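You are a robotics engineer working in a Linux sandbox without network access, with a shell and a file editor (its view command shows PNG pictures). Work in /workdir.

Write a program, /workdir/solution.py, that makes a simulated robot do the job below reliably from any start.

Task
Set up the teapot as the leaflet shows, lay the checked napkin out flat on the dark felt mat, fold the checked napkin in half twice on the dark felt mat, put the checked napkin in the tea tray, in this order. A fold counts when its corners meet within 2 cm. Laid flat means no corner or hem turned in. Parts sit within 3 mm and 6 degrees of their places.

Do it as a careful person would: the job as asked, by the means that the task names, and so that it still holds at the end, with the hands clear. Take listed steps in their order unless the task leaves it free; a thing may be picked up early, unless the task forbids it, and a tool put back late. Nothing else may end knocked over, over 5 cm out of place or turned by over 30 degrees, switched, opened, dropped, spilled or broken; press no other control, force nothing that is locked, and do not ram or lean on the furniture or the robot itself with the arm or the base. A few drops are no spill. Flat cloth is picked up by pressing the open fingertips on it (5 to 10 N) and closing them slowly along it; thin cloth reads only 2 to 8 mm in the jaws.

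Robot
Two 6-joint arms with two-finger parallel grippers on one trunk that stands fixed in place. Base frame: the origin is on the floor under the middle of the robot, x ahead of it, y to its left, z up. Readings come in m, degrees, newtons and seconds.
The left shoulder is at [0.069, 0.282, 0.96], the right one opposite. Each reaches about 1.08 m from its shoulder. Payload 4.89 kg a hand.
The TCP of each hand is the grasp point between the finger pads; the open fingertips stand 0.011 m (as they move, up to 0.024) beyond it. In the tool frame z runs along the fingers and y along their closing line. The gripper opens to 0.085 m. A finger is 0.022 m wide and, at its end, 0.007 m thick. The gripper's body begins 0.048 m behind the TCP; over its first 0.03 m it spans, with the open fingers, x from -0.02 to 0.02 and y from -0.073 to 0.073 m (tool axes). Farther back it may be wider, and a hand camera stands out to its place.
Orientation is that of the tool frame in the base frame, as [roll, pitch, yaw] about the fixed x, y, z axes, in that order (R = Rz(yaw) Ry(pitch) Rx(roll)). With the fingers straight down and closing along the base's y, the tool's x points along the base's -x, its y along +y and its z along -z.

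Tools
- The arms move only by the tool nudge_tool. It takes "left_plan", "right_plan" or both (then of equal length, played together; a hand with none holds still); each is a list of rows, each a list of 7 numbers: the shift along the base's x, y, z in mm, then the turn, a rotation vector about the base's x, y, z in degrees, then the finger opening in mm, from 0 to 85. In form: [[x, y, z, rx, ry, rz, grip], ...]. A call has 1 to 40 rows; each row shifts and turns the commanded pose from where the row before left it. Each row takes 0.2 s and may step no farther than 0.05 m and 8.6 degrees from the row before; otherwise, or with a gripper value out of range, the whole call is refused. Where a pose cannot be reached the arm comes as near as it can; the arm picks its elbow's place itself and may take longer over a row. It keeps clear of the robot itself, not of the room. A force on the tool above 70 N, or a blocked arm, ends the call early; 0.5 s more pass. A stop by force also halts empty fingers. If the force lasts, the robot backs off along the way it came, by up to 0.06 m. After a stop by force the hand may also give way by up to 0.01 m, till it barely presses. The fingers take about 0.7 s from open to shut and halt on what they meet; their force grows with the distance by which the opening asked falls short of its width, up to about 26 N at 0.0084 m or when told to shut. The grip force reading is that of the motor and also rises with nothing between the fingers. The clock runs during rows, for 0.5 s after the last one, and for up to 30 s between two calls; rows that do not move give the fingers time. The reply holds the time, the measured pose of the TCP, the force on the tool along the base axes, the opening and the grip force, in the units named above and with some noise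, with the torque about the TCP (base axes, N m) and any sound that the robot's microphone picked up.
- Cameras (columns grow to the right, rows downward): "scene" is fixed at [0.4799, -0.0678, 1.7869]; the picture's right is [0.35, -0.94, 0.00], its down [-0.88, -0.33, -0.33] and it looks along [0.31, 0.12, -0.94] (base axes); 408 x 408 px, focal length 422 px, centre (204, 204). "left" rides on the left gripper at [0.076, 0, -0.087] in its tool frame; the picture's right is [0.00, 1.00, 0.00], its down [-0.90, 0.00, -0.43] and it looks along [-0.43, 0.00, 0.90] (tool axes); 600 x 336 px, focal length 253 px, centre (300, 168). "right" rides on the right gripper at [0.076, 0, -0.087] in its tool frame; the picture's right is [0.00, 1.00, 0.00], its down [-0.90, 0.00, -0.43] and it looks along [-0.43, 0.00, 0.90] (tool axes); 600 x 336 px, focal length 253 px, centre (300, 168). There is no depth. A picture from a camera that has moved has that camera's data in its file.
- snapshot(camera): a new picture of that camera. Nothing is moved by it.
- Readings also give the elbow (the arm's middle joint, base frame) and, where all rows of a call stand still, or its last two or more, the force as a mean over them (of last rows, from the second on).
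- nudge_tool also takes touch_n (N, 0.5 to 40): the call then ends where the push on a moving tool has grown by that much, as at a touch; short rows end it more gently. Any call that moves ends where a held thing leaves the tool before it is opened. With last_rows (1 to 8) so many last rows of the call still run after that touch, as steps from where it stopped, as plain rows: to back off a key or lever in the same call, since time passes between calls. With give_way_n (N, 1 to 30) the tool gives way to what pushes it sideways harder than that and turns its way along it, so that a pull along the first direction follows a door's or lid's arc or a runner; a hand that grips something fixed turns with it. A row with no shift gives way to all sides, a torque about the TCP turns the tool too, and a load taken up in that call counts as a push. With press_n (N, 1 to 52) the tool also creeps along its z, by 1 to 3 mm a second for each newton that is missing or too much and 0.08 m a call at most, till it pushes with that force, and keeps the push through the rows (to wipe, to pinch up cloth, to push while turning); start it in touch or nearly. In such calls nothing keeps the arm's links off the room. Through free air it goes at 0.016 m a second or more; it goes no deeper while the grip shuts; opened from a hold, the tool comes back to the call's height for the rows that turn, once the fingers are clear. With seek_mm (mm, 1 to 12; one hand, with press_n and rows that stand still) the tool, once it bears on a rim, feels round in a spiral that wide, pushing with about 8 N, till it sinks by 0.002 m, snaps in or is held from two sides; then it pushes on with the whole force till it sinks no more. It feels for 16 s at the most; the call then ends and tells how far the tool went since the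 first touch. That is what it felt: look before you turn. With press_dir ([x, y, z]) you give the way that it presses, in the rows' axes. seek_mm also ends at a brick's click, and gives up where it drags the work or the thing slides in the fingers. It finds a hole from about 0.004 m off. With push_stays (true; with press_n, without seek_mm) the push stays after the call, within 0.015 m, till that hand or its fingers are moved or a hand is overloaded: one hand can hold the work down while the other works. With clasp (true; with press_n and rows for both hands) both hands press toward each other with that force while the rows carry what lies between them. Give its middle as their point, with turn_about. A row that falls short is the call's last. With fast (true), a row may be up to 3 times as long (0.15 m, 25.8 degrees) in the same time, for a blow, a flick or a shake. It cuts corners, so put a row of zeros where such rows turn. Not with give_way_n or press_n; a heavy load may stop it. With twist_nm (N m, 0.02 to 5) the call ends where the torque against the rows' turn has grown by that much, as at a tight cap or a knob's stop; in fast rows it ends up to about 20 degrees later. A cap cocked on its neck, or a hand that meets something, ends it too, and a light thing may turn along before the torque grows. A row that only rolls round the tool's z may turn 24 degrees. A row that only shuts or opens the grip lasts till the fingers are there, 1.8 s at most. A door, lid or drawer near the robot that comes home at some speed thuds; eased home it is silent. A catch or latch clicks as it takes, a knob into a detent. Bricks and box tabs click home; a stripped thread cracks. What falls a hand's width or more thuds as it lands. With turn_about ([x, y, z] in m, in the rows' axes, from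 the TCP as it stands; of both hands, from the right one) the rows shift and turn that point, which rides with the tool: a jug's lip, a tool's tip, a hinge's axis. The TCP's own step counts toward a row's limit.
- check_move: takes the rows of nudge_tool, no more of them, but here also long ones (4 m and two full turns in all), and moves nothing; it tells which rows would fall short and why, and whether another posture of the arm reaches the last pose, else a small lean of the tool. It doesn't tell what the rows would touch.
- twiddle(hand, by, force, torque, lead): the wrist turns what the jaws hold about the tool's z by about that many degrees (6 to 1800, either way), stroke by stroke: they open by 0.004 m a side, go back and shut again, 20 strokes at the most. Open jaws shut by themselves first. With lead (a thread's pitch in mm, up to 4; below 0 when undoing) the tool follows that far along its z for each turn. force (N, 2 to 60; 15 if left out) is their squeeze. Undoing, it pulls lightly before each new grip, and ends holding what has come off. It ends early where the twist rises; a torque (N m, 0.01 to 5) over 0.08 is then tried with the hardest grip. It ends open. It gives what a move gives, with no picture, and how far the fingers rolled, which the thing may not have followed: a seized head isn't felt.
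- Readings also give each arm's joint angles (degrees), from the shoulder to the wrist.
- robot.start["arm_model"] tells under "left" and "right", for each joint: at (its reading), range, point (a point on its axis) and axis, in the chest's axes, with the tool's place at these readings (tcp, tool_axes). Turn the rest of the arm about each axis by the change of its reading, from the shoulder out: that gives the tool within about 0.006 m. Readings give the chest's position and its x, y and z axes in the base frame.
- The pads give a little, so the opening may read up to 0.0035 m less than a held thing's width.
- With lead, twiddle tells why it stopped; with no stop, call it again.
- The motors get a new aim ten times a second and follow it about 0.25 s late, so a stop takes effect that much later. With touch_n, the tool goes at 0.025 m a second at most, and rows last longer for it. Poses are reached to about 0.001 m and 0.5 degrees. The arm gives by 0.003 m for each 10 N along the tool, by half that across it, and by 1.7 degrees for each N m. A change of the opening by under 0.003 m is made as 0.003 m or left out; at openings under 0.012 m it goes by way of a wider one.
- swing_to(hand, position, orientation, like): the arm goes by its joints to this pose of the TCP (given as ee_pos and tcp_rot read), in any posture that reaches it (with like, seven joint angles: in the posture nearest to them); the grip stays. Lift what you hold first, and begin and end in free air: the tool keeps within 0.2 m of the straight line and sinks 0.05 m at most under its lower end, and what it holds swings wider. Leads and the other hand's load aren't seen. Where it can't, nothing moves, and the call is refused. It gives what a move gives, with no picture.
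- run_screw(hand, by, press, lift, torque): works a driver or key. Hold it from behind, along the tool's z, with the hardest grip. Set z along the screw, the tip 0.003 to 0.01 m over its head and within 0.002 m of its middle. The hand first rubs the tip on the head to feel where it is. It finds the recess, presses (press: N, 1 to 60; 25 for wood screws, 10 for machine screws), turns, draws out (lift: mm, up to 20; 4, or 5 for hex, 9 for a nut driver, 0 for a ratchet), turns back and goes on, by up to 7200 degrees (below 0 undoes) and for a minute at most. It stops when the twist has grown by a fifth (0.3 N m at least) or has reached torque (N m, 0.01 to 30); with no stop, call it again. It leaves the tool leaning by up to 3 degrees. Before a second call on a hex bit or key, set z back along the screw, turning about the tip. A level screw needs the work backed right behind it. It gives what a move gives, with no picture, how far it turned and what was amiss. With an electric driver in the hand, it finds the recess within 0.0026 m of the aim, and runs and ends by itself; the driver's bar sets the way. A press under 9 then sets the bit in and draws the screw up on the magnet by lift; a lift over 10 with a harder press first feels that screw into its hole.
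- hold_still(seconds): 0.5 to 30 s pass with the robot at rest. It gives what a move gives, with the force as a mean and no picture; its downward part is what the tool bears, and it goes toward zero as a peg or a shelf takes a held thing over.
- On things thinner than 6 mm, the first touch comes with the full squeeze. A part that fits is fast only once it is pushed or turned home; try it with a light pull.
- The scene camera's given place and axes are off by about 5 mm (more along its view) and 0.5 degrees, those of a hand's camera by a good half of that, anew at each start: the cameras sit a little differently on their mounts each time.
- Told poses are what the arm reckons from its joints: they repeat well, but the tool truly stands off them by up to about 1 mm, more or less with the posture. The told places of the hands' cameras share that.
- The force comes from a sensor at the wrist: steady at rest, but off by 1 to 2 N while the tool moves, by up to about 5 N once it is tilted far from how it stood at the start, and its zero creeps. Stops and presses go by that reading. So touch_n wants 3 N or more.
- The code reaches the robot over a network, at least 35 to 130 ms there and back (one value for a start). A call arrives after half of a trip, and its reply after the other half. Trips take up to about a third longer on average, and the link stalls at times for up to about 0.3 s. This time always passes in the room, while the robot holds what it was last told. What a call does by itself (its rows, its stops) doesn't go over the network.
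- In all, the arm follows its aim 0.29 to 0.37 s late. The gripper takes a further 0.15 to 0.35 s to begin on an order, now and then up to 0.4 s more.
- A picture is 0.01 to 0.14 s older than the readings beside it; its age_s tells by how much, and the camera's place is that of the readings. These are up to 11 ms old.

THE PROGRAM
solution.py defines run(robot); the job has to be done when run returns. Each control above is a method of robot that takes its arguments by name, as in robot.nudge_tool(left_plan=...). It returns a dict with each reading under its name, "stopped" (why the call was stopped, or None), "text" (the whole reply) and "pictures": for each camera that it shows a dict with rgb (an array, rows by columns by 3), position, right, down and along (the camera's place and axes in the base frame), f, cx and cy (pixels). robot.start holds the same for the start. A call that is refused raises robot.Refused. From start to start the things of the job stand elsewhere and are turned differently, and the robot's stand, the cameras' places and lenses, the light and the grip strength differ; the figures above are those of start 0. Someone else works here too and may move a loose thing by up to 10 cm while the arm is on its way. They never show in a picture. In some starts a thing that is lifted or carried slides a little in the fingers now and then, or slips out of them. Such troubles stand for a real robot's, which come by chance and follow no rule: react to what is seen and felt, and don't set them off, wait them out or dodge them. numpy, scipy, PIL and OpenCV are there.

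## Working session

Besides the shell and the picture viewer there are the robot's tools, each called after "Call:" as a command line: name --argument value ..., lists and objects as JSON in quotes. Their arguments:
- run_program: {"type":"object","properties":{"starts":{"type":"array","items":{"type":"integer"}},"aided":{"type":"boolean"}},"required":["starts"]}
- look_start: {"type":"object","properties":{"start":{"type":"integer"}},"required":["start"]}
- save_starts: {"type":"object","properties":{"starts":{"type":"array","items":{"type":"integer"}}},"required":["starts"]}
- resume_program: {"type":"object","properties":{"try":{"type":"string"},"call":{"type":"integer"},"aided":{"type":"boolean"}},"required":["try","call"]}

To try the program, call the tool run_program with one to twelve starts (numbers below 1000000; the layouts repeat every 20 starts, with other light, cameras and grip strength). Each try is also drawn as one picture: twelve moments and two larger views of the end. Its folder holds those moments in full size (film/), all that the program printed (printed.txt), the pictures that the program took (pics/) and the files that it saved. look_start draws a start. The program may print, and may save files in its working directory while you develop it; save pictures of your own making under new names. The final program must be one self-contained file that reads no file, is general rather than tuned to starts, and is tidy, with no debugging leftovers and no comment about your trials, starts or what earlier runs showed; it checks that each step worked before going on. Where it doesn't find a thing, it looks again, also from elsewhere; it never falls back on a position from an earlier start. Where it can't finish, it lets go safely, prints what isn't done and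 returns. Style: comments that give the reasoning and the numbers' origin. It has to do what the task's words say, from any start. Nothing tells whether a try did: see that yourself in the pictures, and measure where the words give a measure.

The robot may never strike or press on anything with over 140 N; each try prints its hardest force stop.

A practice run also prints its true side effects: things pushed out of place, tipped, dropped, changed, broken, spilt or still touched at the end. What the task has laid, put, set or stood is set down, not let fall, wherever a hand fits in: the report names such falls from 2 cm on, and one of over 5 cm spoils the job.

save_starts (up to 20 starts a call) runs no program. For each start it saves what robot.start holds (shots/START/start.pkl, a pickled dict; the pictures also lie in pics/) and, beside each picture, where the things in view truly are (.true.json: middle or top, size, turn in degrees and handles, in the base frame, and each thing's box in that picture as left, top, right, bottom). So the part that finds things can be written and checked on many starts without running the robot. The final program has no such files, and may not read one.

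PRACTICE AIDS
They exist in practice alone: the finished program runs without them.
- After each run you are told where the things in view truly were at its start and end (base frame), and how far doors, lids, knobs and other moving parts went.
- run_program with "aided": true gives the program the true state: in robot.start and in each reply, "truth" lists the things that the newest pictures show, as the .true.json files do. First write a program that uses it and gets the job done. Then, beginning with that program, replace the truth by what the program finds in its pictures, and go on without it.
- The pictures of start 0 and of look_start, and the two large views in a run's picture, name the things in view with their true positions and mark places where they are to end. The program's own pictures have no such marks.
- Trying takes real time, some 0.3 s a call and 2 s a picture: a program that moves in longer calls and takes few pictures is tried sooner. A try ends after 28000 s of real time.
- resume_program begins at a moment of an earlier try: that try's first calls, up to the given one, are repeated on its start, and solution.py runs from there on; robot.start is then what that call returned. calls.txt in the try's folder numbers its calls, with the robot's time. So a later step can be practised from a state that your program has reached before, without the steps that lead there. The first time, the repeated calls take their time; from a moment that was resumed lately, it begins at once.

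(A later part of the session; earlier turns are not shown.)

```bash
cd /workdir/dev; for f in c36.py c37.py c38.py c39.py c40.py c41.py; do echo "#### $f"; cut -c1-220 $f; done; cd ../runs; for r in 050 051 052 053 055 056 057 058 059 061 062 063; do echo "== $r"; f=${r}_start1/log.txt; [ -f $f ] || f=${r}_start1/printed.txt; cut -c1-150 $f | sed -n '1,2p;$p'; done
```

```text
#### c36.py
def run(robot):
    table, rig, L, R = begin(robot)
    n = Napkin(table); _RIG[:] = [None, rig]
    try:
        sheet = n.sheet(R.view(), n.mat.p, 0.35, R)
        hand, tray = R, table.place[TRAY].p
        frame, half = sheet.box()
        frame = upright(frame.p, wrap(frame.yaw, 90))
        x, y, _ = frame.into(sheet.outline).T
        aside = 0.01
        edge = x[np.abs(y - aside) < 0.015].min()
        span = 61
        point = frame.out((edge + (span / 2 - 8) * MM, aside, 0))
        pose = tips_at(at(point, table.level[hand] + 2.5 * MM), span, frame.yaw - 90, 0, 2)
        table.park(L)
        table.travel(hand, pose.raised(0.08))
        hand.set_grip(span)
        n.lower({hand: pose})
        d = frame.R[:, 0]
        rig.nudge({hand: [[0] * 6 + [span]] * 6 + [[0] * 6 + [span - 4]] + [[*2 * d, 0, 0, 0, w] for w in range(span - 8, 12, -4)] + [[*2 * d, 0, 0, 0, 13]] + [[0] * 6 + [13]] * 2}, press_n=6, press_dir=[0, 0, -1])
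        snap("p", "right"); state(hand)
        rig.nudge({hand: [[0, 0, 3.5, 0, 0, 0, 13], [*2 * d, 0, 0, 0, 0], [0] * 7]}); hand.grip = 0; n.shut(hand)
        snap("p", "right"); state(hand)
        p0 = tips(hand)
        def stop(p, height, yaw, side):
            return tips_at(at(p, table.ground(tray, hand) + height), 0, yaw - 90, 0, side)
        for p in (stop(p0 + (-0.012, 0, 0), 0.008, 0, 5), stop(p0 + (-0.035, -0.01, 0), 0.012, 8, 10), stop(p0 + (-0.065, -0.06, 0), 0.02, 35, 10), stop(tray + (-0.105, 0.15, 0), 0.035, 75, 10),
                  stop(tray + (-0.09, 0.03, 0), 0.03, 90, 10), stop(tray + (-0.085, -0.01, 0), 0.02, 92, 5), stop(tray + (-0.085, -0.025, 0), 0.005, 92, 2)):
            n.carry({hand: [p]}, speed=0.06); snap("s", "right")
        rig.nudge({hand: [[0] * 7] * 4 + [[0, -5, 0, 0, 0, 0, 13]] + [[0, -2, 0, 0, 0, 0, w] for w in range(17, 62, 4)] + [[0] * 6 + [61]] * 2}, press_n=3, press_dir=[0, 0, -1]); hand.grip = 61
        snap("o", "right")
        hand.go(hand.pose.raised(0.06), speed=0.08)
        n.folded(tray + (-0.06, 0, 0), NAPKIN / 2, NAPKIN / 2, 0.28)
    except (Stuck, Setback) as e:
        print("STUCK", e)
#### c37.py
def run(robot):
    table, rig, L, R = begin(robot)
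    n = Napkin(table); _RIG[:] = [None, rig]
    try:
        hand, tray = R, table.place[TRAY].p
        sheet = n.sheet(R.view(), tray, 0.35, R)
        frame, half = sheet.box()
        pose = n.on_cloth(hand, frame.p + (-0.01, -0.01, 0), 70, -90, 0).raised(3 * MM)
        hand.set_grip(70)
        table.travel(hand, pose.raised(0.05))
        n.drag({hand: pose}, {hand: 0.025 * toward(90)}, 3)
        n.folded(tray + (-0.06, 0, 0), NAPKIN / 2, NAPKIN / 2, 0.28)
    except (Stuck, Setback) as e:
        print("STUCK", e)
#### c38.py
def run(robot):
    table, rig, L, R = begin(robot)
    n = Napkin(table); _RIG[:] = [None, rig]
    try:
        sheet = n.sheet(R.view(), n.mat.p, 0.35, R)
        hand, tray = R, table.place[TRAY].p
        frame, half = sheet.box()
        yaw = wrap(frame.yaw, 90) + 45
        d = toward(yaw)
        tip = sheet.outline[(sheet.outline @ d).argmin()]
        span = 41
        point = tip + (span / 2 - 8) * MM * d
        pose = tips_at(at(point, table.level[hand] + 5.5 * MM), span, yaw - 90, 0, 12)
        table.park(L)
        table.travel(hand, pose.raised(0.08))
        hand.set_grip(span)
        n.lower({hand: pose}); snap("p", "right")
        rig.nudge({hand: [[0] * 6 + [span]] * 6 + [[0] * 6 + [span - 4]] + [[*2 * d - 0.42 * UP, 0, 0, 0, w] for w in range(span - 8, 12, -4)] + [[*2 * d, 0, 0, 0, 13]] + [[0] * 6 + [13]] * 2}, press_n=3, press_dir=[0, 0
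        snap("p", "right"); state(hand)
        rig.nudge({hand: [[0, 0, 2, 0, 0, 0, 13], [*3 * d, 0, 0, 0, 0], [0] * 7]}); hand.grip = 0; n.shut(hand)
        snap("p", "right"); state(hand)
        p0 = tips(hand)
        def stop(p, height, yaw, side):
            return tips_at(at(p, table.ground(tray, hand) + height), 0, yaw - 90, 0, side)
        for p in (stop(p0 - 0.012 * d, 0.009, yaw, 45), stop(p0 - 0.025 * d + (0, -0.025, 0), 0.015, 65, 45), stop(tray + (-0.075, 0.15, 0), 0.035, 88, 45),
                  stop(tray + (-0.06, 0.03, 0), 0.03, 95, 45), stop(tray + (-0.065, -0.035, 0), 0.025, 85, 40), stop(tray + (-0.095, -0.06, 0), 0.009, 65, 30)):
            n.carry({hand: [p]}, speed=0.06); snap("s", "right")
        hand.grip = 18
        rig.go({hand: [hand.pose.raised(4 * MM)]}, rest=4)
        snap("o", "right")
        rig.go({hand: [backed(hand.pose, 0.04)]}, speed=0.05)
        hand.go(hand.pose.raised(0.06), speed=0.08)
        n.folded(tray + (-0.06, 0, 0), NAPKIN / 2, NAPKIN / 2, 0.28)
    except (Stuck, Setback) as e:
        print("STUCK", e)
#### c39.py
def run(robot):
    table, rig, L, R = begin(robot)
    n = Napkin(table); _RIG[:] = [None, rig]
    try:
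        sheet = n.sheet(R.view(), n.mat.p, 0.35, R)
        hand, tray = R, table.place[TRAY].p
        frame, half = sheet.box()
        frame = upright(frame.p, wrap(frame.yaw, 90))
        x, y, _ = frame.into(sheet.outline).T
        aside = 0.01
        edge = frame.out((x[np.abs(y - aside) < 0.015].min(), aside, 0))
        d = frame.R[:, 0]
        span = 26
        def heel(x, tilt, w=span, z=0):
            """lower finger's lowest corner at x from the edge"""
            pose = tips_at(at(edge + x * MM * d, table.level[hand] + z * MM), w, frame.yaw - 90, 0, tilt)
            down = pose.R[:, 1] * -np.sign(pose.R[2, 1])
            return pose.moved(-down * (w / 2 + 7) * MM)
        table.park(L)
        table.travel(hand, heel(-15, 40).raised(0.06))
        hand.set_grip(span)
        hand.go(heel(-15, 40, z=3), speed=0.06, rest=1); snap("a", "right"); state(hand)
        rig.nudge({hand: [[0] * 6 + [span]] * 6 + [[*3 * d, 0, 0, 0, span]] * 7}, press_n=2, press_dir=[0, 0, -1]); snap("b", "right"); state(hand)
        rig.nudge({hand: [[0] * 6 + [span]] * 1 + [[*3 * d, 0, 0, 0, span]] * 4}, press_n=2, press_dir=[0, 0, -1]); snap("b", "right"); state(hand)
        rig.nudge({hand: [[0] * 6 + [span]] * 1 + [[*3 * d, 0, 0, 0, span]] * 4}, press_n=2, press_dir=[0, 0, -1]); snap("b", "right"); state(hand)
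        hand.go(heel(28, 58, z=0.5), speed=0.03, rest=1); snap("c", "right"); state(hand)
        hand.grip = 0
        hand.go(heel(28, 58, 3, z=1.5), speed=0.015, rest=3); snap("d", "right"); state(hand)
        hand.go(heel(5, 58, 3, z=12), speed=0.03, rest=1); snap("e", "right"); state(hand)
    except (Stuck, Setback) as e:
        print("STUCK", e)
#### c40.py
def run(robot):
    table, rig, L, R = begin(robot)
    n = Napkin(table); _RIG[:] = [None, rig]
    try:
        sheet = n.sheet(R.view(), n.mat.p, 0.35, R)
        seen("start", sheet)
        hand, tray = R, table.place[TRAY].p
        frame, half = sheet.box()
        frame = upright(frame.p, wrap(frame.yaw, 90))
        x, y, _ = frame.into(sheet.outline).T
        aside = 0.0
        edge = x[np.abs(y - aside) < 0.015].min()
        span = 44
        table.park(L)
        pose = n.on_edge(hand, frame.out((edge, aside, 0)), frame.yaw, span, 8, 2 * MM)
        n.pinch({hand: pose}, span, press=5)
        snap("p", "right"); state(hand)
        p0 = tips(hand)
        def stop(p, height, yaw, lean):
            return tips_at(at(p, table.ground(tray, hand) + height), 0, yaw, lean)
        for p in (stop(p0 + (-0.012, 0, 0), 0.009, 0, 20), stop(p0 + (-0.03, -0.01, 0), 0.015, 8, 25), stop(p0 + (-0.055, -0.06, 0), 0.02, 35, 25), stop(tray + (-0.105, 0.15, 0), 0.04, 75, 25),
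                  stop(tray + (-0.09, 0.03, 0), 0.035, 90, 25), stop(tray + (-0.085, -0.025, 0), 0.025, 92, 20), stop(tray + (-0.085, -0.055, 0), 0.006, 92, 10)):
            n.carry({hand: [p]}, speed=0.06); snap("s", "right")
        n.unpinch([hand], span)
        snap("o", "right")
        n.folded(tray + (-0.06, 0, 0), NAPKIN / 2, NAPKIN / 2, 0.28)
    except (Stuck, Setback) as e:
        print("STUCK", e)
#### c41.py
def nip(n, sheet, aside=0.02, before=6, behind=16, close=10, tilt=8, up=1.0, pull_tilt=40):
    table, rig, hand = n.table, n.rig, n.right
    frame, half = sheet.box()
    frame = upright(frame.p, wrap(frame.yaw, 90))
    x, y, _ = frame.into(sheet.outline).T
    edge = x[np.abs(y - aside) < 0.012].min()
    span = before + behind
    point = frame.out((edge + (span / 2 - before) * MM, aside, 0))
    pose = tips_at(at(point, table.level[hand] + (span / 2 + 7) * MM * np.sin(np.radians(tilt))), span, frame.yaw - 90, 0, tilt)
    print("edge", frame.out((edge, aside, 0)))
    table.park(n.left)
    hand.set_grip(span)
    table.travel(hand, pose.raised(0.05))
    rig.go({hand: [pose.raised(4 * MM)]}, speed=0.08, rest=1)
    rig.nudge({hand: [[0] * 6 + [span]] * 6}, press_n=3, press_dir=[0, 0, -1])
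    snap("t", "right"); state(hand); print("off", (hand.pose.p - pose.p) / MM)
    d = frame.R[:, 0]
    shift = close - (span / 2 - before)
    k = (span - 13) / span
    rig.nudge({hand: [[0, 0, up, 0, 0, 0, span], [*(shift * k * d + UP * 0.0), 0, 0, 0, 13], [0] * 6 + [13]]})
    snap("p", "right"); state(hand)
    rig.nudge({hand: [[*(shift * (1 - k) * d + UP * 0.3), 0, 0, 0, 0], [0] * 7]}); hand.grip = 0; n.shut(hand)
    snap("p", "right"); state(hand)
    p0 = tips(hand)
    def stop(p, height, yaw, side):
        return tips_at(at(p, table.level[hand] + height), 0, frame.yaw + yaw - 90, 0, side)
    for p in (stop(p0 + (-0.012, 0, 0), 0.009, 0, pull_tilt), stop(p0 + (-0.035, -0.01, 0), 0.016, 8, pull_tilt)):
        n.carry({hand: [p]}, speed=0.06); snap("s", "right")
def run(robot):
    table, rig, L, R = begin(robot)
    n = Napkin(table); _RIG[:] = [None, rig]
    try:
        sheet = n.sheet(R.view(), n.mat.p, 0.35, R)
        nip(n, sheet, before=6, behind=26, close=15, tilt=11, up=0.3)
    except (Stuck, Setback) as e:
        print("STUCK", e)
== 050
01touch t 604.0 open 0.27 K [[906, -7, 744], [906, -14, 745], [901, -14, 749], [896, -9, 744]] tips [[420, 450, 986], [773, -133, 745]] w [15.7, 66.1]
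shut [('right', 3.6, 3.0)]
13s t 626.4 open 0.25 K [[824, -290, 754], [823, -308, 750], [817, -308, 754], [821, -282, 747]] tips [[420, 450, 986], [709, -420, 752]] w [15.7, 3.6
== 051
01touch t 603.3 open 0.27 K [[906, -7, 744], [906, -14, 745], [901, -14, 749], [896, -9, 744]] tips [[420, 450, 986], [831, -129, 747]] w [15.7, 45.9]
shut [('right', 2.5, 20.8)]
STUCK the corners do not meet
== 052
01touch t 605.5 open 0.27 K [[906, -7, 744], [906, -14, 745], [901, -14, 748], [896, -9, 744]] tips [[420, 450, 986], [773, -75, 748]] w [15.7, 42.0]
shut [('right', 2.8, 4.0)]
folded? [0.1448 0.1471] 0.248 5.556 [ 0.7563 -0.35    0.7465]
== 053
01touch t 605.5 open 0.27 K [[906, -7, 744], [906, -14, 745], [901, -14, 748], [896, -9, 744]] tips [[420, 450, 986], [773, -75, 748]] w [15.7, 42.0]
shut [('right', 2.8, 5.4)]
folded? [0.1484 0.1487] 0.252 92.749 [ 0.7539 -0.3526  0.7465]
== 055
01p t 609.9 open 0.26 K [[912, -11, 744], [914, -18, 744], [905, -15, 746], [897, -9, 744]] tips [[420, 450, 986], [785, -56, 745]] w [15.7, 12.9]
 right p [ 0.7825 -0.0558  0.7694] F [-0.3, 0.3, 1.3] T [-0.01, 0.0, 0.02] w 12.9 gf 0.8 None t 609.9
folded? [0.1454 0.1554] 0.264 1.298 [ 0.7683 -0.3418  0.7465]
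== 056
01p t 609.6 open 0.25 K [[906, -7, 744], [907, -14, 745], [898, -13, 751], [896, -9, 744]] tips [[420, 450, 986], [796, -66, 744]] w [15.7, 35.6]
 right p [ 0.795  -0.0657  0.7674] F [-3.1, -0.6, 5.5] T [0.0, -0.01, 0.03] w 35.6 gf 1.4 None t 609.6
STUCK the corners do not meet
== 057
01p t 610.8 open 0.22 K [[906, -8, 744], [909, -14, 744], [900, -13, 751], [896, -9, 744]] tips [[420, 450, 986], [808, -66, 745]] w [15.7, 12.0]
 right p [ 0.807  -0.066   0.7695] F [-3.4, 0.1, 6.2] T [0.07, 0.06, 0.03] w 12.0 gf 1.7 None t 610.8
folded? [0.1432 0.1457] 0.243 91.782 [ 0.7583 -0.344   0.7465]
== 058
01p t 604.3 open 0.27 K [[906, -7, 744], [906, -14, 745], [901, -13, 748], [896, -9, 744]] tips [[420, 450, 986], [776, -135, 748]] w [15.7, 41.2]
02p t 608.5 open 0.26 K [[905, -7, 744], [906, -14, 745], [900, -14, 748], [896, -9, 744]] tips [[420, 450, 986], [787, -126, 745]] w [15.7, 11.5]
STUCK the napkin slipped
== 059
01p t 604.1 open 0.27 K [[906, -7, 744], [906, -14, 745], [901, -13, 748], [896, -9, 744]] tips [[420, 450, 986], [776, -136, 750]] w [15.7, 41.2]
02p t 608.2 open 0.26 K [[905, -7, 744], [906, -14, 745], [897, -15, 752], [896, -9, 744]] tips [[420, 450, 986], [786, -126, 747]] w [15.7, 11.2]
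STUCK the corners do not meet
== 061
01start t 597.5 open 0.27 top 0.76 K [[906, -7, 744], [906, -14, 745], [901, -14, 749], [896, -9, 744]] near 9.0 all 11.0
02close t 600.4 open 0.27 top 0.76 K [[906, -7, 744], [906, -14, 745], [901, -14, 749], [896, -9, 744]] near 9.0 all 11.0
STUCK the corners do not meet
== 062
edge [ 0.7624 -0.0546  0.7435]
01t t 606.7 open 0.27 K [[906, -7, 744], [906, -14, 745], [901, -13, 747], [896, -9, 744]] tips [[420, 450, 986], [767, -55, 745]] w [15.7, 22.1]
STUCK the napkin slipped
== 063
edge [ 0.7624 -0.0546  0.7435]
01t t 606.7 open 0.27 K [[906, -7, 744], [906, -14, 745], [901, -14, 748], [896, -9, 744]] tips [[420, 450, 986], [772, -55, 747]] w [15.7, 31.9]
05s t 615.1 open 0.26 K [[858, 3, 745], [860, -3, 745], [856, -3, 749], [855, -1, 744]] tips [[420, 450, 986], [743, -65, 757]] w [15.7, 2.5]
```

```bash
cd /workdir/dev; wc -l *.py | tail -50; cat p1_core.py
```

```text
    12 e9.py
    28 f2.py
    25 f3.py
    16 f4.py
     6 f5.py
    15 f6.py
    29 fing.py
    41 fing2.py
    13 g1.py
    37 kin.py
    27 lib.py
     9 m1.py
    15 m2.py
    85 meas.py
    45 meas2.py
    17 mont.py
    38 off.py
   496 p1_core.py
   232 p2_things.py
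   204 p3_table.py
   345 p4_tea.py
   144 p5_sheet.py
   586 p6_napkin.py
    26 side.py
    18 t1.py
     9 t10.py
    11 t11.py
    21 t2.py
    25 t20.py
    23 t21.py
    17 t22.py
    17 t3.py
    14 t4.py
     9 t5.py
     9 t6.py
    37 t7.py
    23 t8.py
    22 t9.py
    18 tl.py
    14 tri.py
    12 u1.py
    19 u2.py
    11 u3.py
    18 u4.py
    33 u5.py
    23 u6.py
    28 u7.py
     8 u8.py
     4 z1.py
  4433 total
import itertools

import cv2
import numpy as np
from scipy import ndimage
from scipy.interpolate import CubicSpline
from scipy.spatial.transform import Rotation

MM = 0.001
UP = np.array([0.0, 0.0, 1.0])
ROW_S = 0.2                  # duration of one row of nudge_tool
OPEN = 85.0                  # widest opening, mm
TABLE = 0.74                 # a standard table's height; a first guess that the hands' cameras refine


class Stuck(Exception):
    """A step that could not be done; the message says which."""


# ---------------------------------------------------------------- geometry

def unit(v):
    v = np.asarray(v, float)
    return v / (np.linalg.norm(v, axis=-1, keepdims=True) + 1e-12)


def wrap(degrees, period=360.0):
    return (degrees + period / 2) % period - period / 2


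def ramp(value, none, full):
    return np.clip((value - none) / (full - none), 0, 1)


def heading(v):
    return np.degrees(np.arctan2(v[1], v[0]))


def toward(degrees):
    return np.array([np.cos(np.radians(degrees)), np.sin(np.radians(degrees)), 0.0])


def at(xy, z):
    return np.array([xy[0], xy[1], z], float)


def apart(a, b):
    """Distance as seen from above."""
    return float(np.hypot(a[0] - b[0], a[1] - b[1]))


def turned(degrees):
    return Rotation.from_rotvec(np.asarray(degrees, float), degrees=True).as_matrix()


def turn_of(R):
    return Rotation.from_matrix(R).as_rotvec(degrees=True)


class Pose:
    """A rigid frame: origin p and axes R (columns)."""

    def __init__(self, p, R=None):
        self.p = np.array(p, float)
        self.R = np.eye(3) if R is None else R

    def __matmul__(self, other):
        return Pose(self.out(other.p), self.R @ other.R)

    def inverse(self):
        return Pose(-self.p @ self.R, self.R.T)

    def out(self, points):
        return np.asarray(points) @ self.R.T + self.p

    def into(self, points):
        return (np.asarray(points) - self.p) @ self.R

    def moved(self, shift):
        return Pose(self.p + shift, self.R)

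    def raised(self, height):
        return self.moved(height * UP)

    @property
    def yaw(self):
        return heading(self.R[:, 0])

    @property
    def tilt(self):
        return np.degrees(np.arccos(np.clip(self.R[2, 2], -1, 1)))


def shifts_within(*limits, step=1.0):
    """A grid of shifts up to these limits along x, y and z (mm), the smallest first."""
    grid = np.array(list(itertools.product(*(np.arange(-limit, limit + step / 2, step) for limit in limits))))
    return grid[np.argsort(np.linalg.norm(grid, axis=1))] * MM


def upright(p, yaw=0.0):
    return Pose(p, turned(yaw * UP))


FINGERS_DOWN = np.diag([-1.0, 1.0, -1.0])


def tool(p, yaw=0.0, lean=0.0, side=0.0):
    """Tool pose whose camera faces `yaw` and whose fingertips swing `lean` degrees that way.

    Leaning keeps the pads upright; `side` swings the fingertips to the left of `yaw`.
    """
    return Pose(p, turned(yaw * UP) @ turned([0, -lean, 0]) @ turned([side, 0, 0]) @ FINGERS_DOWN)


def yaw_and_swing(pose):
    """Splits a tool's orientation into a roll about the vertical and a swing away from it."""
    x, y, z, w = Rotation.from_matrix(pose.R @ FINGERS_DOWN).as_quat()
    yaw = wrap(2 * np.degrees(np.arctan2(z, w)))
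    return yaw, turn_of(pose.R @ FINGERS_DOWN @ turned(-yaw * UP))


def between(a, b, shares):
    """Tool poses from a to b. The roll never passes 180 degrees, where the wrist has its stop."""
    (yaw_a, swing_a), (yaw_b, swing_b) = yaw_and_swing(a), yaw_and_swing(b)
    return [Pose(a.p + s * (b.p - a.p), turned(swing_a + s * (swing_b - swing_a))
                 @ turned((yaw_a + s * (yaw_b - yaw_a)) * UP) @ FINGERS_DOWN) for s in shares]


def swept_angle(a, b):
    (yaw_a, swing_a), (yaw_b, swing_b) = yaw_and_swing(a), yaw_and_swing(b)
    return np.hypot(yaw_b - yaw_a, np.linalg.norm(swing_b - swing_a))


def tip_reach(opening):
    """How far the fingertips stand beyond the TCP: they ride on 57 mm parallel links,
    which gives the stated 11 mm when open and 24 mm when nearly shut."""
    sideways = 37.6 - (OPEN - opening) / 2
    return min(np.sqrt(57.15 ** 2 - sideways ** 2) - 32.5, 24.0) * MM


def tips_at(point, opening, yaw=0.0, lean=0.0, side=0.0):
    """Tool pose that has the middle between the fingertips at `point`."""
    pose = tool(point, yaw, lean, side)
    return pose.moved(-tip_reach(opening) * pose.R[:, 2])


# The gripper as boxes in the tool frame: (half x, inner y, outer y, from, to), in mm, with y
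# counted from the pad's face and the last two from the fingertip back. Measured in the hand
# camera's pictures: pad, its backing, inner link, outer link.
FINGER_BOXES = np.array([(11, 0, 7, 0, 38), (8, 0, 13, 8, 40), (20, -4, 16, 36, 70), (18, 0, 33, 42, 75)]) * MM
BODY_BOXES = np.array([((-20, -40, -80), (20, 40, -48)),        # knuckles, as stated
                       ((-42, -45, -200), (42, 45, -78)),       # housing and wrist
                       ((55, -24, -125), (105, 24, -72))]) * MM  # camera, with a margin


def gripper_boxes(opening):
    half, tip = opening * MM / 2, tip_reach(opening)
    boxes = []
    for x, inner, outer, start, end in FINGER_BOXES:
        boxes.append([(-x, half + inner, tip - end), (x, half + outer, tip - start)])
        boxes.append([(-x, -half - outer, tip - end), (x, -half - inner, tip - start)])
    return np.concatenate([boxes, BODY_BOXES])


def gripper_points(opening):
    """Points all over the gripper, for clearance checks."""
    grid = np.array(list(itertools.product((0, 0.5, 1), repeat=3)))
    return np.concatenate([low + grid * (high - low) for low, high in gripper_boxes(opening)])


# ---------------------------------------------------------------- pictures

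# The hand camera in the tool frame; columns: right, down, along.
CAMERA = Pose([0.07645, 0.0, -0.087], np.array([[0, 1, 0], [-0.90259, 0, -0.4305], [-0.4305, 0, 0.90259]]).T)


def told_pose(picture):
    u, _, vt = np.linalg.svd(np.array([picture["right"], picture["down"], picture["along"]], float).T)
    return Pose(picture["position"], u @ vt)


class View:
    """A picture with the pose of its camera and, for a hand's camera, of the gripper in it."""

    def __init__(self, picture, camera, gripper=None, opening=OPEN, cast=(0.0, 0.0)):
        self.rgb, self.cast = np.asarray(picture["rgb"]), cast
        self.smooth = cv2.GaussianBlur(self.rgb.astype(np.float32), (0, 0), 0.7)
        self.camera, self.gripper, self.opening = camera, gripper, opening
        self.f = picture["f"]
        self.centre = np.array([picture["cx"], picture["cy"]]) - 0.5
        self.size = np.array(self.rgb.shape[1::-1])
        self.cache = {}

    def pixel(self, points):
        q = self.camera.into(points)
        return q[..., :2] / np.maximum(q[..., 2:], 1e-3) * self.f + self.centre

    def ray(self, pixels):
        flat = (np.asarray(pixels, float) - self.centre) / self.f
        return unit(np.concatenate([flat, np.ones_like(flat[..., :1])], -1) @ self.camera.R.T)

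    def on_level(self, pixels, z):
        ray = self.ray(pixels)
        return self.camera.p + ray * (z - self.camera.p[2]) / np.minimum(ray[..., 2:], -1e-3)

    def sample(self, image, pixels):
        """Values of `image` between its pixels; `pixels` has the shape (m, n, 2)."""
        pixels = np.clip(pixels, -9, 9999).astype(np.float32)
        return np.concatenate([cv2.remap(image, part[..., 0], part[..., 1], cv2.INTER_LINEAR,
                                         borderMode=cv2.BORDER_REPLICATE)
                               for part in np.split(pixels, range(30000, len(pixels), 30000))])

    def tint(self):
        """Per pixel log(red / green) and log(blue / green), less the camera's colour cast."""
        log = np.log(self.smooth + 4)
        return log[..., 0] - log[..., 1] - self.cast[0], log[..., 2] - log[..., 1] - self.cast[1]

    def hidden(self):
        """The pixels that the hand's own fingers cover, and the picture's border."""
        if "hidden" not in self.cache:
            mask = np.pad(np.zeros(self.size[::-1] - 2, np.uint8), 1, constant_values=1)
            if self.gripper is not None:
                for box in gripper_boxes(self.opening)[:-2]:
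                    corners = self.pixel(self.gripper.out(list(itertools.product(*box.T))))
                    cv2.fillConvexPoly(mask, cv2.convexHull(corners.round().astype(np.int32)), 1)
            self.cache["hidden"] = mask > 0
        return self.cache["hidden"]

    def colour(self, name):
        """0 to 1 per pixel: how well it fits the named colour; 0.5 where the fingers are.

        Tints against the felt's grey: glaze (-0.36, 0.18), amber glass (0.3, -0.45),
        tray (0.21, -0.35), table (-0.15, -0.2), wax (0.05, -0.1).
        """
        if name not in self.cache:
            red, blue = self.tint()
            light = self.smooth.mean(2)
            if name == "blue":
                fit = ramp(blue - red, 0.12, 0.25)
            elif name == "warm":
                fit = ramp(red - blue, 0.25, 0.4)
            elif name == "green":
                fit = ramp(np.minimum(-red, -blue), 0.04, 0.1)
            elif name == "grey":
                fit = ramp(np.hypot(red, blue), 0.22, 0.13)
            elif name == "felt":  # lenient, as it is asked before the cast is known
                fit = ramp(light, 120, 95) * ramp(blue - red, 0.52, 0.4) * ramp(blue, -0.12, -0.07)
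            elif name == "white":
                fit = ramp(self.smooth.min(2), 135, 175) * ramp(np.hypot(red, blue), 0.32, 0.22)
            else:  # "line": lighter than both its sides and under 12 mm wide
                width = int(self.f * 6 * MM / (self.camera.p[2] - TABLE)) * 2 + 3
                ground = cv2.morphologyEx(light, cv2.MORPH_OPEN, np.ones((width, width)))
                fit = ramp(light / (ground + 1), 1.08, 1.3) * ramp(np.abs(red - blue), 0.25, 0.15)
            self.cache[name] = np.where(self.hidden(), 0.5, fit).astype(np.float32)
        return self.cache[name]

    def shows(self, points):
        """Which points lie in the picture and not behind the hand's own fingers."""
        pixels = self.pixel(points)
        shown = np.all((pixels > 2) & (pixels < self.size - 3), axis=-1)
        if self.gripper is not None:
            eye = self.gripper.into(self.camera.p)
            way = self.gripper.into(points) - eye + 1e-9
            for low, high in gripper_boxes(self.opening)[:-2]:
                a, b = (low - 0.7 * MM - eye) / way, (high + 0.7 * MM - eye) / way
                enters, leaves = np.minimum(a, b).max(-1), np.maximum(a, b).min(-1)
                shown &= (enters > leaves) | (enters > 1)
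        return shown

    def normals(self, points, tangents):
        pixels = self.pixel(points)
        along = unit(self.pixel(points + 0.1 * MM * tangents) - pixels)
        return pixels, np.stack([-along[..., 1], along[..., 0]], -1)

    def edges_near(self, points, tangents, reach):
        """For each model edge point the colour edge nearest across it, within `reach` pixels."""
        pixels, normals = self.normals(points, tangents)
        along = normals[:, ::-1] * [1, -1]
        steps = np.arange(-reach - 1, reach + 1.01, 0.5)
        line = pixels[:, None] + steps[:, None] * normals[:, None]
        colours = sum(self.sample(self.smooth, line + s * along[:, None]) for s in (-1.5, 0, 1.5)) / 3
        slope = np.linalg.norm(colours[:, 2:] - colours[:, :-2], axis=2)
        inner, steps = slope[:, 1:-1], steps[2:-2]
        peaks = inner * (inner >= slope[:, 2:]) * (inner >= slope[:, :-2])
        # The root keeps a strong edge nearby from drowning a weaker one in the right place.
        best = (np.sqrt(peaks) * np.exp(-0.5 * (steps / reach) ** 2)).argmax(1)
        rows = np.arange(len(best))
        a, b, c = (slope[rows, best + k] for k in range(3))
        offset = steps[best] + np.clip(0.25 * (a - c) / np.minimum(a - 2 * b + c, -1e-6), -0.5, 0.5)
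        return pixels + offset[:, None] * normals, normals, peaks[rows, best] > 5.0  # grain stays under 5

    def edge_strength(self, pixels, normals, blur):
        """0 to 1: how clearly an edge runs across `normals` at `pixels`, give or take `blur` pixels."""
        if blur not in self.cache:
            gx, gy = (cv2.Sobel(self.smooth, cv2.CV_32F, *d, scale=1 / 8) for d in ((1, 0), (0, 1)))
            tensor = np.dstack([(gx * gx).sum(2), 2 * (gx * gy).sum(2), (gy * gy).sum(2)])
            tensor /= tensor[..., :1] + tensor[..., 2:] + 10.0 ** 2  # 10 levels a pixel count half
            self.cache[blur] = cv2.GaussianBlur(tensor, (0, 0), blur)
        tensor = self.sample(self.cache[blur], pixels)
        nx, ny = normals[..., 0], normals[..., 1]
        lead = (tensor[..., 0] - tensor[..., 2]) * (nx * nx - ny * ny) + 2 * tensor[..., 1] * nx * ny
        return np.maximum(lead, 0)


def segments(ends, count):
    """Points and tangents spread over straight edges given by their ends."""
    a, b = ends[:, None, 0], ends[:, None, 1]
    points = a + (np.arange(count)[:, None] + 0.5) / count * (b - a)
    return points.reshape(-1, 3), np.repeat(unit(b - a)[:, 0], count, axis=0)


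def fit_pose(view, outline, pose, spread, reaches):
    """Moves a model until its edges lie on the picture's.

    outline(pose) gives the visible edge points and tangents in the model's frame. `spread`
    says how far the pose may be off (3 shifts in mm, 3 turns in degrees; 0 pins it).
    Returns the pose and the share of the edge that was found within a pixel.
    """
    spread = np.asarray(spread, float) * [MM, MM, MM, 1, 1, 1]
    free = np.flatnonzero(spread)

    def posed(x):
        change = np.zeros(6)
        change[free] = x * spread[free]
        return Pose(pose.p + change[:3], turned(change[3:]) @ pose.R)

    x, share = np.zeros(len(free)), 0.0
    for reach in reaches:
        now = posed(x)
        points, tangents = outline(now)
        if len(points) < 12:
            return now, 0.0
        edges, normals, found = view.edges_near(now.out(points), tangents @ now.R.T, reach)

        def gaps(x):
            return ((view.pixel(posed(x).out(points)) - edges) * normals).sum(1)

        gap = gaps(x)
        slope = np.stack([(gaps(x + 0.01 * e) - gap) / 0.01 for e in np.eye(len(x))], 1)
        step = np.zeros(len(x))
        for _ in range(6):
            # Neighbouring points err alike, so each counts as if it were 1.5 pixels off.
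            weight = found / (1 + ((gap + slope @ step) / (reach / 3)) ** 2) / 1.5 ** 2
            step = -np.linalg.solve(slope.T @ (slope * weight[:, None]) + np.eye(len(x)), slope.T @ (weight * gap) + x)
        x = x + step
        share = np.mean(found & (np.abs(gap + slope @ step) < 1.0))
    return posed(x), share


# Edges of the open right-hand finger in the tool frame (mm), measured with a camera that
# had been calibrated from many viewpoints. The other finger is their mirror image.
FINGER_EDGES = np.array([
    [(11.5, 48.9, -25), (11.5, 48.9, 3)], [(11.3, 44.0, -25), (11.3, 44.0, 3)],
    [(-10.8, 42.65, -25), (-10.8, 42.65, 5)], [(5, 42.2, 9.5), (-6, 42.2, 9.5)],
    [(11, 48.2, -26.7), (11, 44.6, -26.7)], [(11.2, 48.0, 7.2), (11.2, 44.0, 7.2)],
    [(17.5, 66.7, -54), (17.5, 67.9, -44.6)], [(6.4, 66.1, -32.4), (6.4, 61, -30.6)],
    [(7.9, 55.4, -22), (7.9, 55.4, -12)]]) * MM


def camera_on_tool(pictures):
    """Where a hand's camera truly sits, from the open fingers in its pictures.

    The told mount is some 3 mm off, and the parts fit with 1 mm to spare. The mean of
    several pictures keeps the fingers sharp and washes the background out.
    """
    mean = dict(pictures[0], rgb=np.mean([p["rgb"] for p in pictures], axis=0))
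    view = View(mean, Pose(np.zeros(3)))
    points, tangents = segments(np.concatenate([FINGER_EDGES, FINGER_EDGES * [1, -1, 1]]), 10)
    told = CAMERA.inverse()
    shifts = shifts_within(8, 8, 13.6, step=0.8)
    pixels, normals = view.normals(told.out(points) + shifts[:, None], tangents @ told.R.T)
    rough = told.moved(shifts[view.edge_strength(pixels, normals, 1.0).mean(1).argmax()])
    pose, share = fit_pose(view, lambda _: (points, tangents), rough, (3, 3, 3, 0.4, 0.4, 0.4), (2.5, 2, 1.5, 1.5))
    return pose.inverse(), share


# ---------------------------------------------------------------- the arms

class Hand:
    """One arm: its readings, what it can reach, its moves and its camera."""

    def __init__(self, rig, name):
        self.rig, self.name = rig, name
        self.side = 1 if name == "left" else -1
        self.grip = OPEN
        self.mount, self.cast = CAMERA, (0.0, 0.0)
        start = rig.reading
        # The camera's told place and the tool's differ by a steady fraction of a millimetre.
        # Everything is measured through the camera, so its version is the one to go by.
        self.bias = (told_pose(start["pictures"][name]) @ CAMERA.inverse()).p - start[name + "_ee_pos"]
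        model = start["arm_model"][name]
        point, axis = np.array(model["point"]), np.array(model["axis"])

        def span(a, b):
            return np.linalg.norm(np.cross(point[b] - point[a], axis[1]))

        self.base = point[0] + start["chest position"]
        self.upper, self.fore, self.wrist = span(1, 3), span(3, 4), abs((point[6] - point[5]) @ axis[5])
        self.inset = abs((point[5] - point[0]) @ axis[1])
        self.length = abs((model["tcp"] - point[5]) @ axis[6])

    @property
    def pose(self):
        reading = self.rig.reading
        return Pose(reading[self.name + "_ee_pos"] + self.bias,
                    Rotation.from_euler("xyz", reading[self.name + "_tcp_rot"], degrees=True).as_matrix())

    @property
    def opening(self):
        return self.rig.reading[self.name + "_grip_width"] / MM

    @property
    def force(self):
        return np.array(self.rig.reading[self.name + "_contact_force"])

    def slack(self, pose):
        """By how much the arm could stretch further at this pose; below 0 it is out of reach."""
        fingers = pose.R[:, 2]
        wrist = pose.p - self.length * fingers - self.base
        azimuth = heading(wrist) + self.side * np.degrees(np.arcsin(self.inset / max(apart(wrist, (0, 0)), 0.2)))
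        across = toward(azimuth + 90)
        stretch = np.linalg.norm(wrist - (wrist @ across) * across - self.wrist * unit(np.cross(fingers, across)))
        if abs(yaw_and_swing(pose)[0] - azimuth) > 160:  # the last joint stops at 175 degrees
            return -1.0
        return self.upper + self.fore - stretch

    def reaches(self, *poses, spare=4 * MM):
        return all(self.slack(pose) > spare for pose in poses)

    def go(self, *poses, **how):
        return self.rig.go({self: poses}, **how)

    def settle(self, pose, within=0.3 * MM):
        """A move ends up to 1 mm off; short moves after it take that out."""
        for _ in range(3):
            if np.linalg.norm(self.pose.p - pose.p) < within and swept_angle(self.pose, pose) < 0.3:
                break
            self.go(pose, speed=0.02, rest=1)

        self.rig.set_grips({self: opening})

    def picture(self):
        return self.rig.robot.snapshot(camera=self.name)["pictures"][self.name]

    def view(self, picture=None):
        picture = picture or self.picture()
        gripper = told_pose(picture) @ CAMERA.inverse()
        return View(picture, gripper @ self.mount, gripper, self.opening, self.cast)


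def reachable(hand, poses):
    """The first of the poses that the hand reaches with 15 mm to spare, else the nearest."""
    return max(poses, key=lambda pose: min(hand.slack(pose), 15 * MM))


class Rig:
    """The robot: turns lists of tool poses into rows and keeps the newest readings."""

    def __init__(self, robot):
        self.robot, self.reading, self.cast = robot, robot.start, (0.0, 0.0)
        self.left, self.right = self.hands = Hand(self, "left"), Hand(self, "right")

    def nudge(self, plans, **options):
        """Plays rows, 40 to a call. Returns why the robot stopped early, or None."""
        for first in range(0, len(next(iter(plans.values()))), 40):
            rows = {hand.name + "_plan": np.asarray(plan, float)[first:first + 40].tolist()
                    for hand, plan in plans.items()}
            self.reading = self.robot.nudge_tool(**rows, **options)
            if self.reading["stopped"]:
                return self.reading["stopped"]
        return None

    def go(self, paths, speed=0.2, spin=35.0, rest=0, **options):
        """Takes each hand through its poses, all in step. speed: m/s, spin: degrees/s."""
        paths = {hand: [hand.pose, *poses] for hand, poses in paths.items()}
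        seconds = np.max([[max(np.linalg.norm(b.p - a.p) / speed, swept_angle(a, b) / spin)
                           for a, b in zip(poses, poses[1:])] for poses in paths.values()], axis=0)
        clock = np.r_[0, np.cumsum(seconds + 1e-6)]
        ticks = np.interp(np.linspace(0, clock[-1], int(np.ceil(clock[-1] / ROW_S)) + 1), clock, range(len(clock)))
        plans = {}
        for hand, poses in paths.items():
            legs = np.minimum(ticks.astype(int), len(poses) - 2)
            stops = [between(poses[leg], poses[leg + 1], [tick - leg])[0] for leg, tick in zip(legs, ticks)]
            plans[hand] = [[*(b.p - a.p) / MM, *turn_of(b.R @ a.R.T), hand.grip] for a, b in zip(stops, stops[1:])]
            plans[hand] += [[0] * 6 + [hand.grip]] * rest
        return self.nudge(plans, **options)

    def set_grips(self, openings):
        for hand, opening in openings.items():
            hand.grip = float(np.clip(opening, 0, OPEN))
        return self.nudge({hand: [[0] * 6 + [hand.grip]] * 2 for hand in openings})

    def scene(self):
        picture = self.robot.snapshot(camera="scene")["pictures"]["scene"]
        return View(picture, told_pose(picture), cast=self.cast)
```

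```bash
cd /workdir/dev; cat p5_sheet.py
```

```text
# ---------------------------------------------------------------- seeing the napkin
# Measured on the napkin lying flat: a 278 mm square with seven stripes each way, 12 mm wide.
# The outer stripes run 14 mm from two neighbouring hems and 25 mm from the other two.

NAPKIN = 278 * MM
MARGINS = (14.3, 25.5)


class Corner:
    """A point of the outline; `inward` halves its angle. `score` (up to 1) tells how well the
    stripes there fit a true corner."""

    def __init__(self, p, inward, score=0.0):
        self.p, self.inward, self.score = p, inward, score

    @property
    def true(self):
        return self.score > 0.75


def corner_patterns(steps):
    """How red a corner is along its two hems, for each pair of margins and small errors in them."""
    def stripes(margin):
        return ramp(np.abs(wrap(steps - margin, NAPKIN / MM / 7)), 8, 4)

    patterns = []
    for a, b, off_a, off_b in itertools.product(MARGINS, MARGINS, (-2.5, 0, 2.5), (-2.5, 0, 2.5)):
        pattern = np.add.outer(stripes(a + off_a), stripes(b + off_b)).ravel()
        patterns.append(unit(pattern - pattern.mean()))
    return np.array(patterns)


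class Sheet:
    """The napkin in one picture, redrawn in 1 mm cells as seen from straight above."""

    STEPS = np.arange(3, 37, 1.5)
    PATTERNS = corner_patterns(STEPS)

    def __init__(self, view, low, high, z):
        self.view, self.low, self.z = view, np.array(low[:2]), z
        x, y = np.meshgrid(np.arange(low[0], high[0], MM), np.arange(low[1], high[1], MM), indexing="ij")
        self.grid = np.dstack([x, y])
        pixels = view.pixel(np.dstack([x, y, np.full(x.shape, z)]))
        # Tints (red, blue) against the felt: cream (0.06, -0.13), stripe (0.22, -0.14), table
        # (-0.14, -0.18), tray (0.21, -0.35). Glare washes them out, but only the cloth glares in red.
        red, blue = view.tint()
        fit = np.maximum(ramp(red - blue, 0.07, 0.19) * ramp(blue, -0.29, -0.21),
                         ramp(view.smooth[..., 0], 215, 235) * ramp(blue, -0.2, -0.12) * ramp(red, -0.08, -0.03))
        blind = cv2.dilate(view.hidden().astype(np.uint8), np.ones((5, 5)))
        self.blind = view.sample(blind, pixels) > 0
        self.red = np.clip(view.sample(red.astype(np.float32), pixels), 0.06, 0.4)
        cloth = (view.sample(fit.astype(np.float32), pixels) > 0.5) & ~self.blind
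        cloth = ndimage.binary_fill_holes(ndimage.binary_closing(ndimage.binary_opening(cloth), iterations=2))
        labels, count = ndimage.label(cloth)
        # Only the napkin has both cream and deep red in it.
        cream, crossings = (np.bincount(labels[part], minlength=count + 2)[1:] for part in (self.red < 0.12, self.red > 0.3))
        likeness = np.minimum(cream / 10, crossings)
        self.found = likeness.max() > 60
        self.mask = labels == likeness.argmax() + 1
        if self.found:
            line = max(cv2.findContours(self.mask.astype(np.uint8), cv2.RETR_EXTERNAL, cv2.CHAIN_APPROX_NONE)[0], key=len)
            run = np.r_[0, np.cumsum(np.linalg.norm(np.diff(line[:, 0], axis=0), axis=1))]
            cells = line[np.searchsorted(run, np.arange(run[-1])), 0, ::-1]  # one for each millimetre
            self.outline = self.sharpened(ndimage.gaussian_filter1d(self.points(cells), 1.0, axis=0, mode="wrap"))
            self.middle = self.points(np.argwhere(self.mask)).mean(0)
            self.share = cv2.contourArea(self.outline[:, :2].astype(np.float32)) / NAPKIN ** 2
            unseen = ndimage.binary_dilation(np.pad(self.blind[1:-1, 1:-1], 1, constant_values=True), iterations=3)
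            self.cut = unseen[tuple(cells.T)]

    def points(self, cells):
        return np.c_[self.low + cells * MM, np.full(len(cells), self.z)]

    def sharpened(self, line):
        """Blur spreads the bright cloth's tint by a pixel or two; its edge is where the colour changes fastest."""
        outward = unit(np.cross(np.roll(line, -4, 0) - np.roll(line, 4, 0), UP))
        outward *= np.sign(((line - line.mean(0)) * outward).sum())
        steps = np.arange(-6, 3.1, 0.5) * MM
        colours = self.view.sample(self.view.smooth, self.view.pixel(line[:, None] + steps[:, None] * outward[:, None]))
        slope = ndimage.uniform_filter1d(np.linalg.norm(colours[:, 4:] - colours[:, :-4], axis=2), 7, axis=0, mode="wrap")
        return line + ndimage.uniform_filter1d(steps[2:-2][slope.argmax(1)], 7, mode="wrap")[:, None] * outward

    def values(self, image, points):
        return ndimage.map_coordinates(image.astype(np.float32), ((points[..., :2] - self.low) / MM).T, order=1).T

    def hems_meet(self, index, start, end):
        """Where the outline would come to a point if it ran on as it does from `start` to `end` mm
        before and after this index, and the two hems' directions from there."""
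        sides = [self.outline.take(index + way * np.arange(start, end), axis=0, mode="wrap") for way in (-1, 1)]
        hems = [unit(side[-4:].mean(0) - side[:4].mean(0)) for side in sides]
        back_to_tip = np.linalg.lstsq(np.c_[hems[0], -hems[1]], sides[1].mean(0) - sides[0].mean(0), rcond=None)[0]
        return sides[0].mean(0) + back_to_tip[0] * hems[0], hems

    def tip(self, corner):
        """Where this corner of an open napkin ends, if it lies flat."""
        return self.hems_meet(np.linalg.norm(self.outline - corner.p, axis=1).argmin(), 35, 90)[0]

    def bluntness(self, corner):
        """How much of the tip is missing there."""
        tip = self.tip(corner)
        return max(((tip - self.outline) @ unit(tip - self.middle)).min(), 0)

    def corner(self, index):
        """The outline at this index, taken for a corner."""
        point = self.outline[index]
        near = np.argwhere(self.mask & (np.linalg.norm(self.grid - point[:2], axis=2) < 35 * MM))
        best = Corner(point, unit(self.points(near).mean(0) - point))
        for length in (16, 28):  # a hem may soon vanish under another layer
            tip, hems = self.hems_meet(index, 4, length)
            if abs(hems[0] @ hems[1]) > 0.45:
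                continue
            patch = tip + MM * (self.STEPS[:, None, None] * hems[0] + self.STEPS[None, :, None] * hems[1])
            red = (self.values(self.red, patch) * self.values(self.mask, patch)).ravel()
            score = (self.PATTERNS @ unit(red - red.mean())).max() - 20 * max(apart(tip, point) - 3 * MM, 0)
            if score > max(best.score, 0.5):
                best = Corner(tip, unit(hems[0] + hems[1]), score)
        return best

    def corners(self):
        """The outline's sharp outward bends, the likeliest true corner first."""
        back, ahead = (unit(np.roll(self.outline, way, 0) - self.outline) for way in (18, -18))
        sharp = (back * ahead).sum(1)
        peaks = (sharp == ndimage.maximum_filter1d(sharp, 21, mode="wrap")) & (sharp > -0.7)
        peaks &= self.values(self.mask, self.outline + 4 * MM * unit(back + ahead)) > 0.5
        peaks &= ~ndimage.maximum_filter1d(self.cut, 25, mode="wrap")
        return sorted(map(self.corner, np.flatnonzero(peaks)), key=lambda corner: -corner.score)

    def extreme(self, measure):
        """The corner at which `measure`, one value for each point of the outline, is greatest."""
        blunt = self.corner(int(measure.argmax()))
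        return max([blunt, *(corner for corner in self.corners() if apart(corner.p, blunt.p) < 15 * MM)],
                   key=lambda corner: corner.score)

    def square(self):
        """The four corners of a napkin that lies more or less open: near left, near right, far left, far right."""
        yaw = wrap(self.box()[0].yaw, 90)
        return [self.extreme(self.outline @ toward(yaw + turn)) for turn in (135, -135, 45, -45)]

    def box(self):
        """The tightest rectangle round the outline: its frame, with x along the shorter side,
        and its half sides."""
        middle, sides, angle = cv2.minAreaRect((self.outline[:, :2] / MM).astype(np.float32))
        return upright(at(np.array(middle) * MM, self.z), angle + 90 * (sides[0] > sides[1])), np.sort(sides) * MM / 2
```

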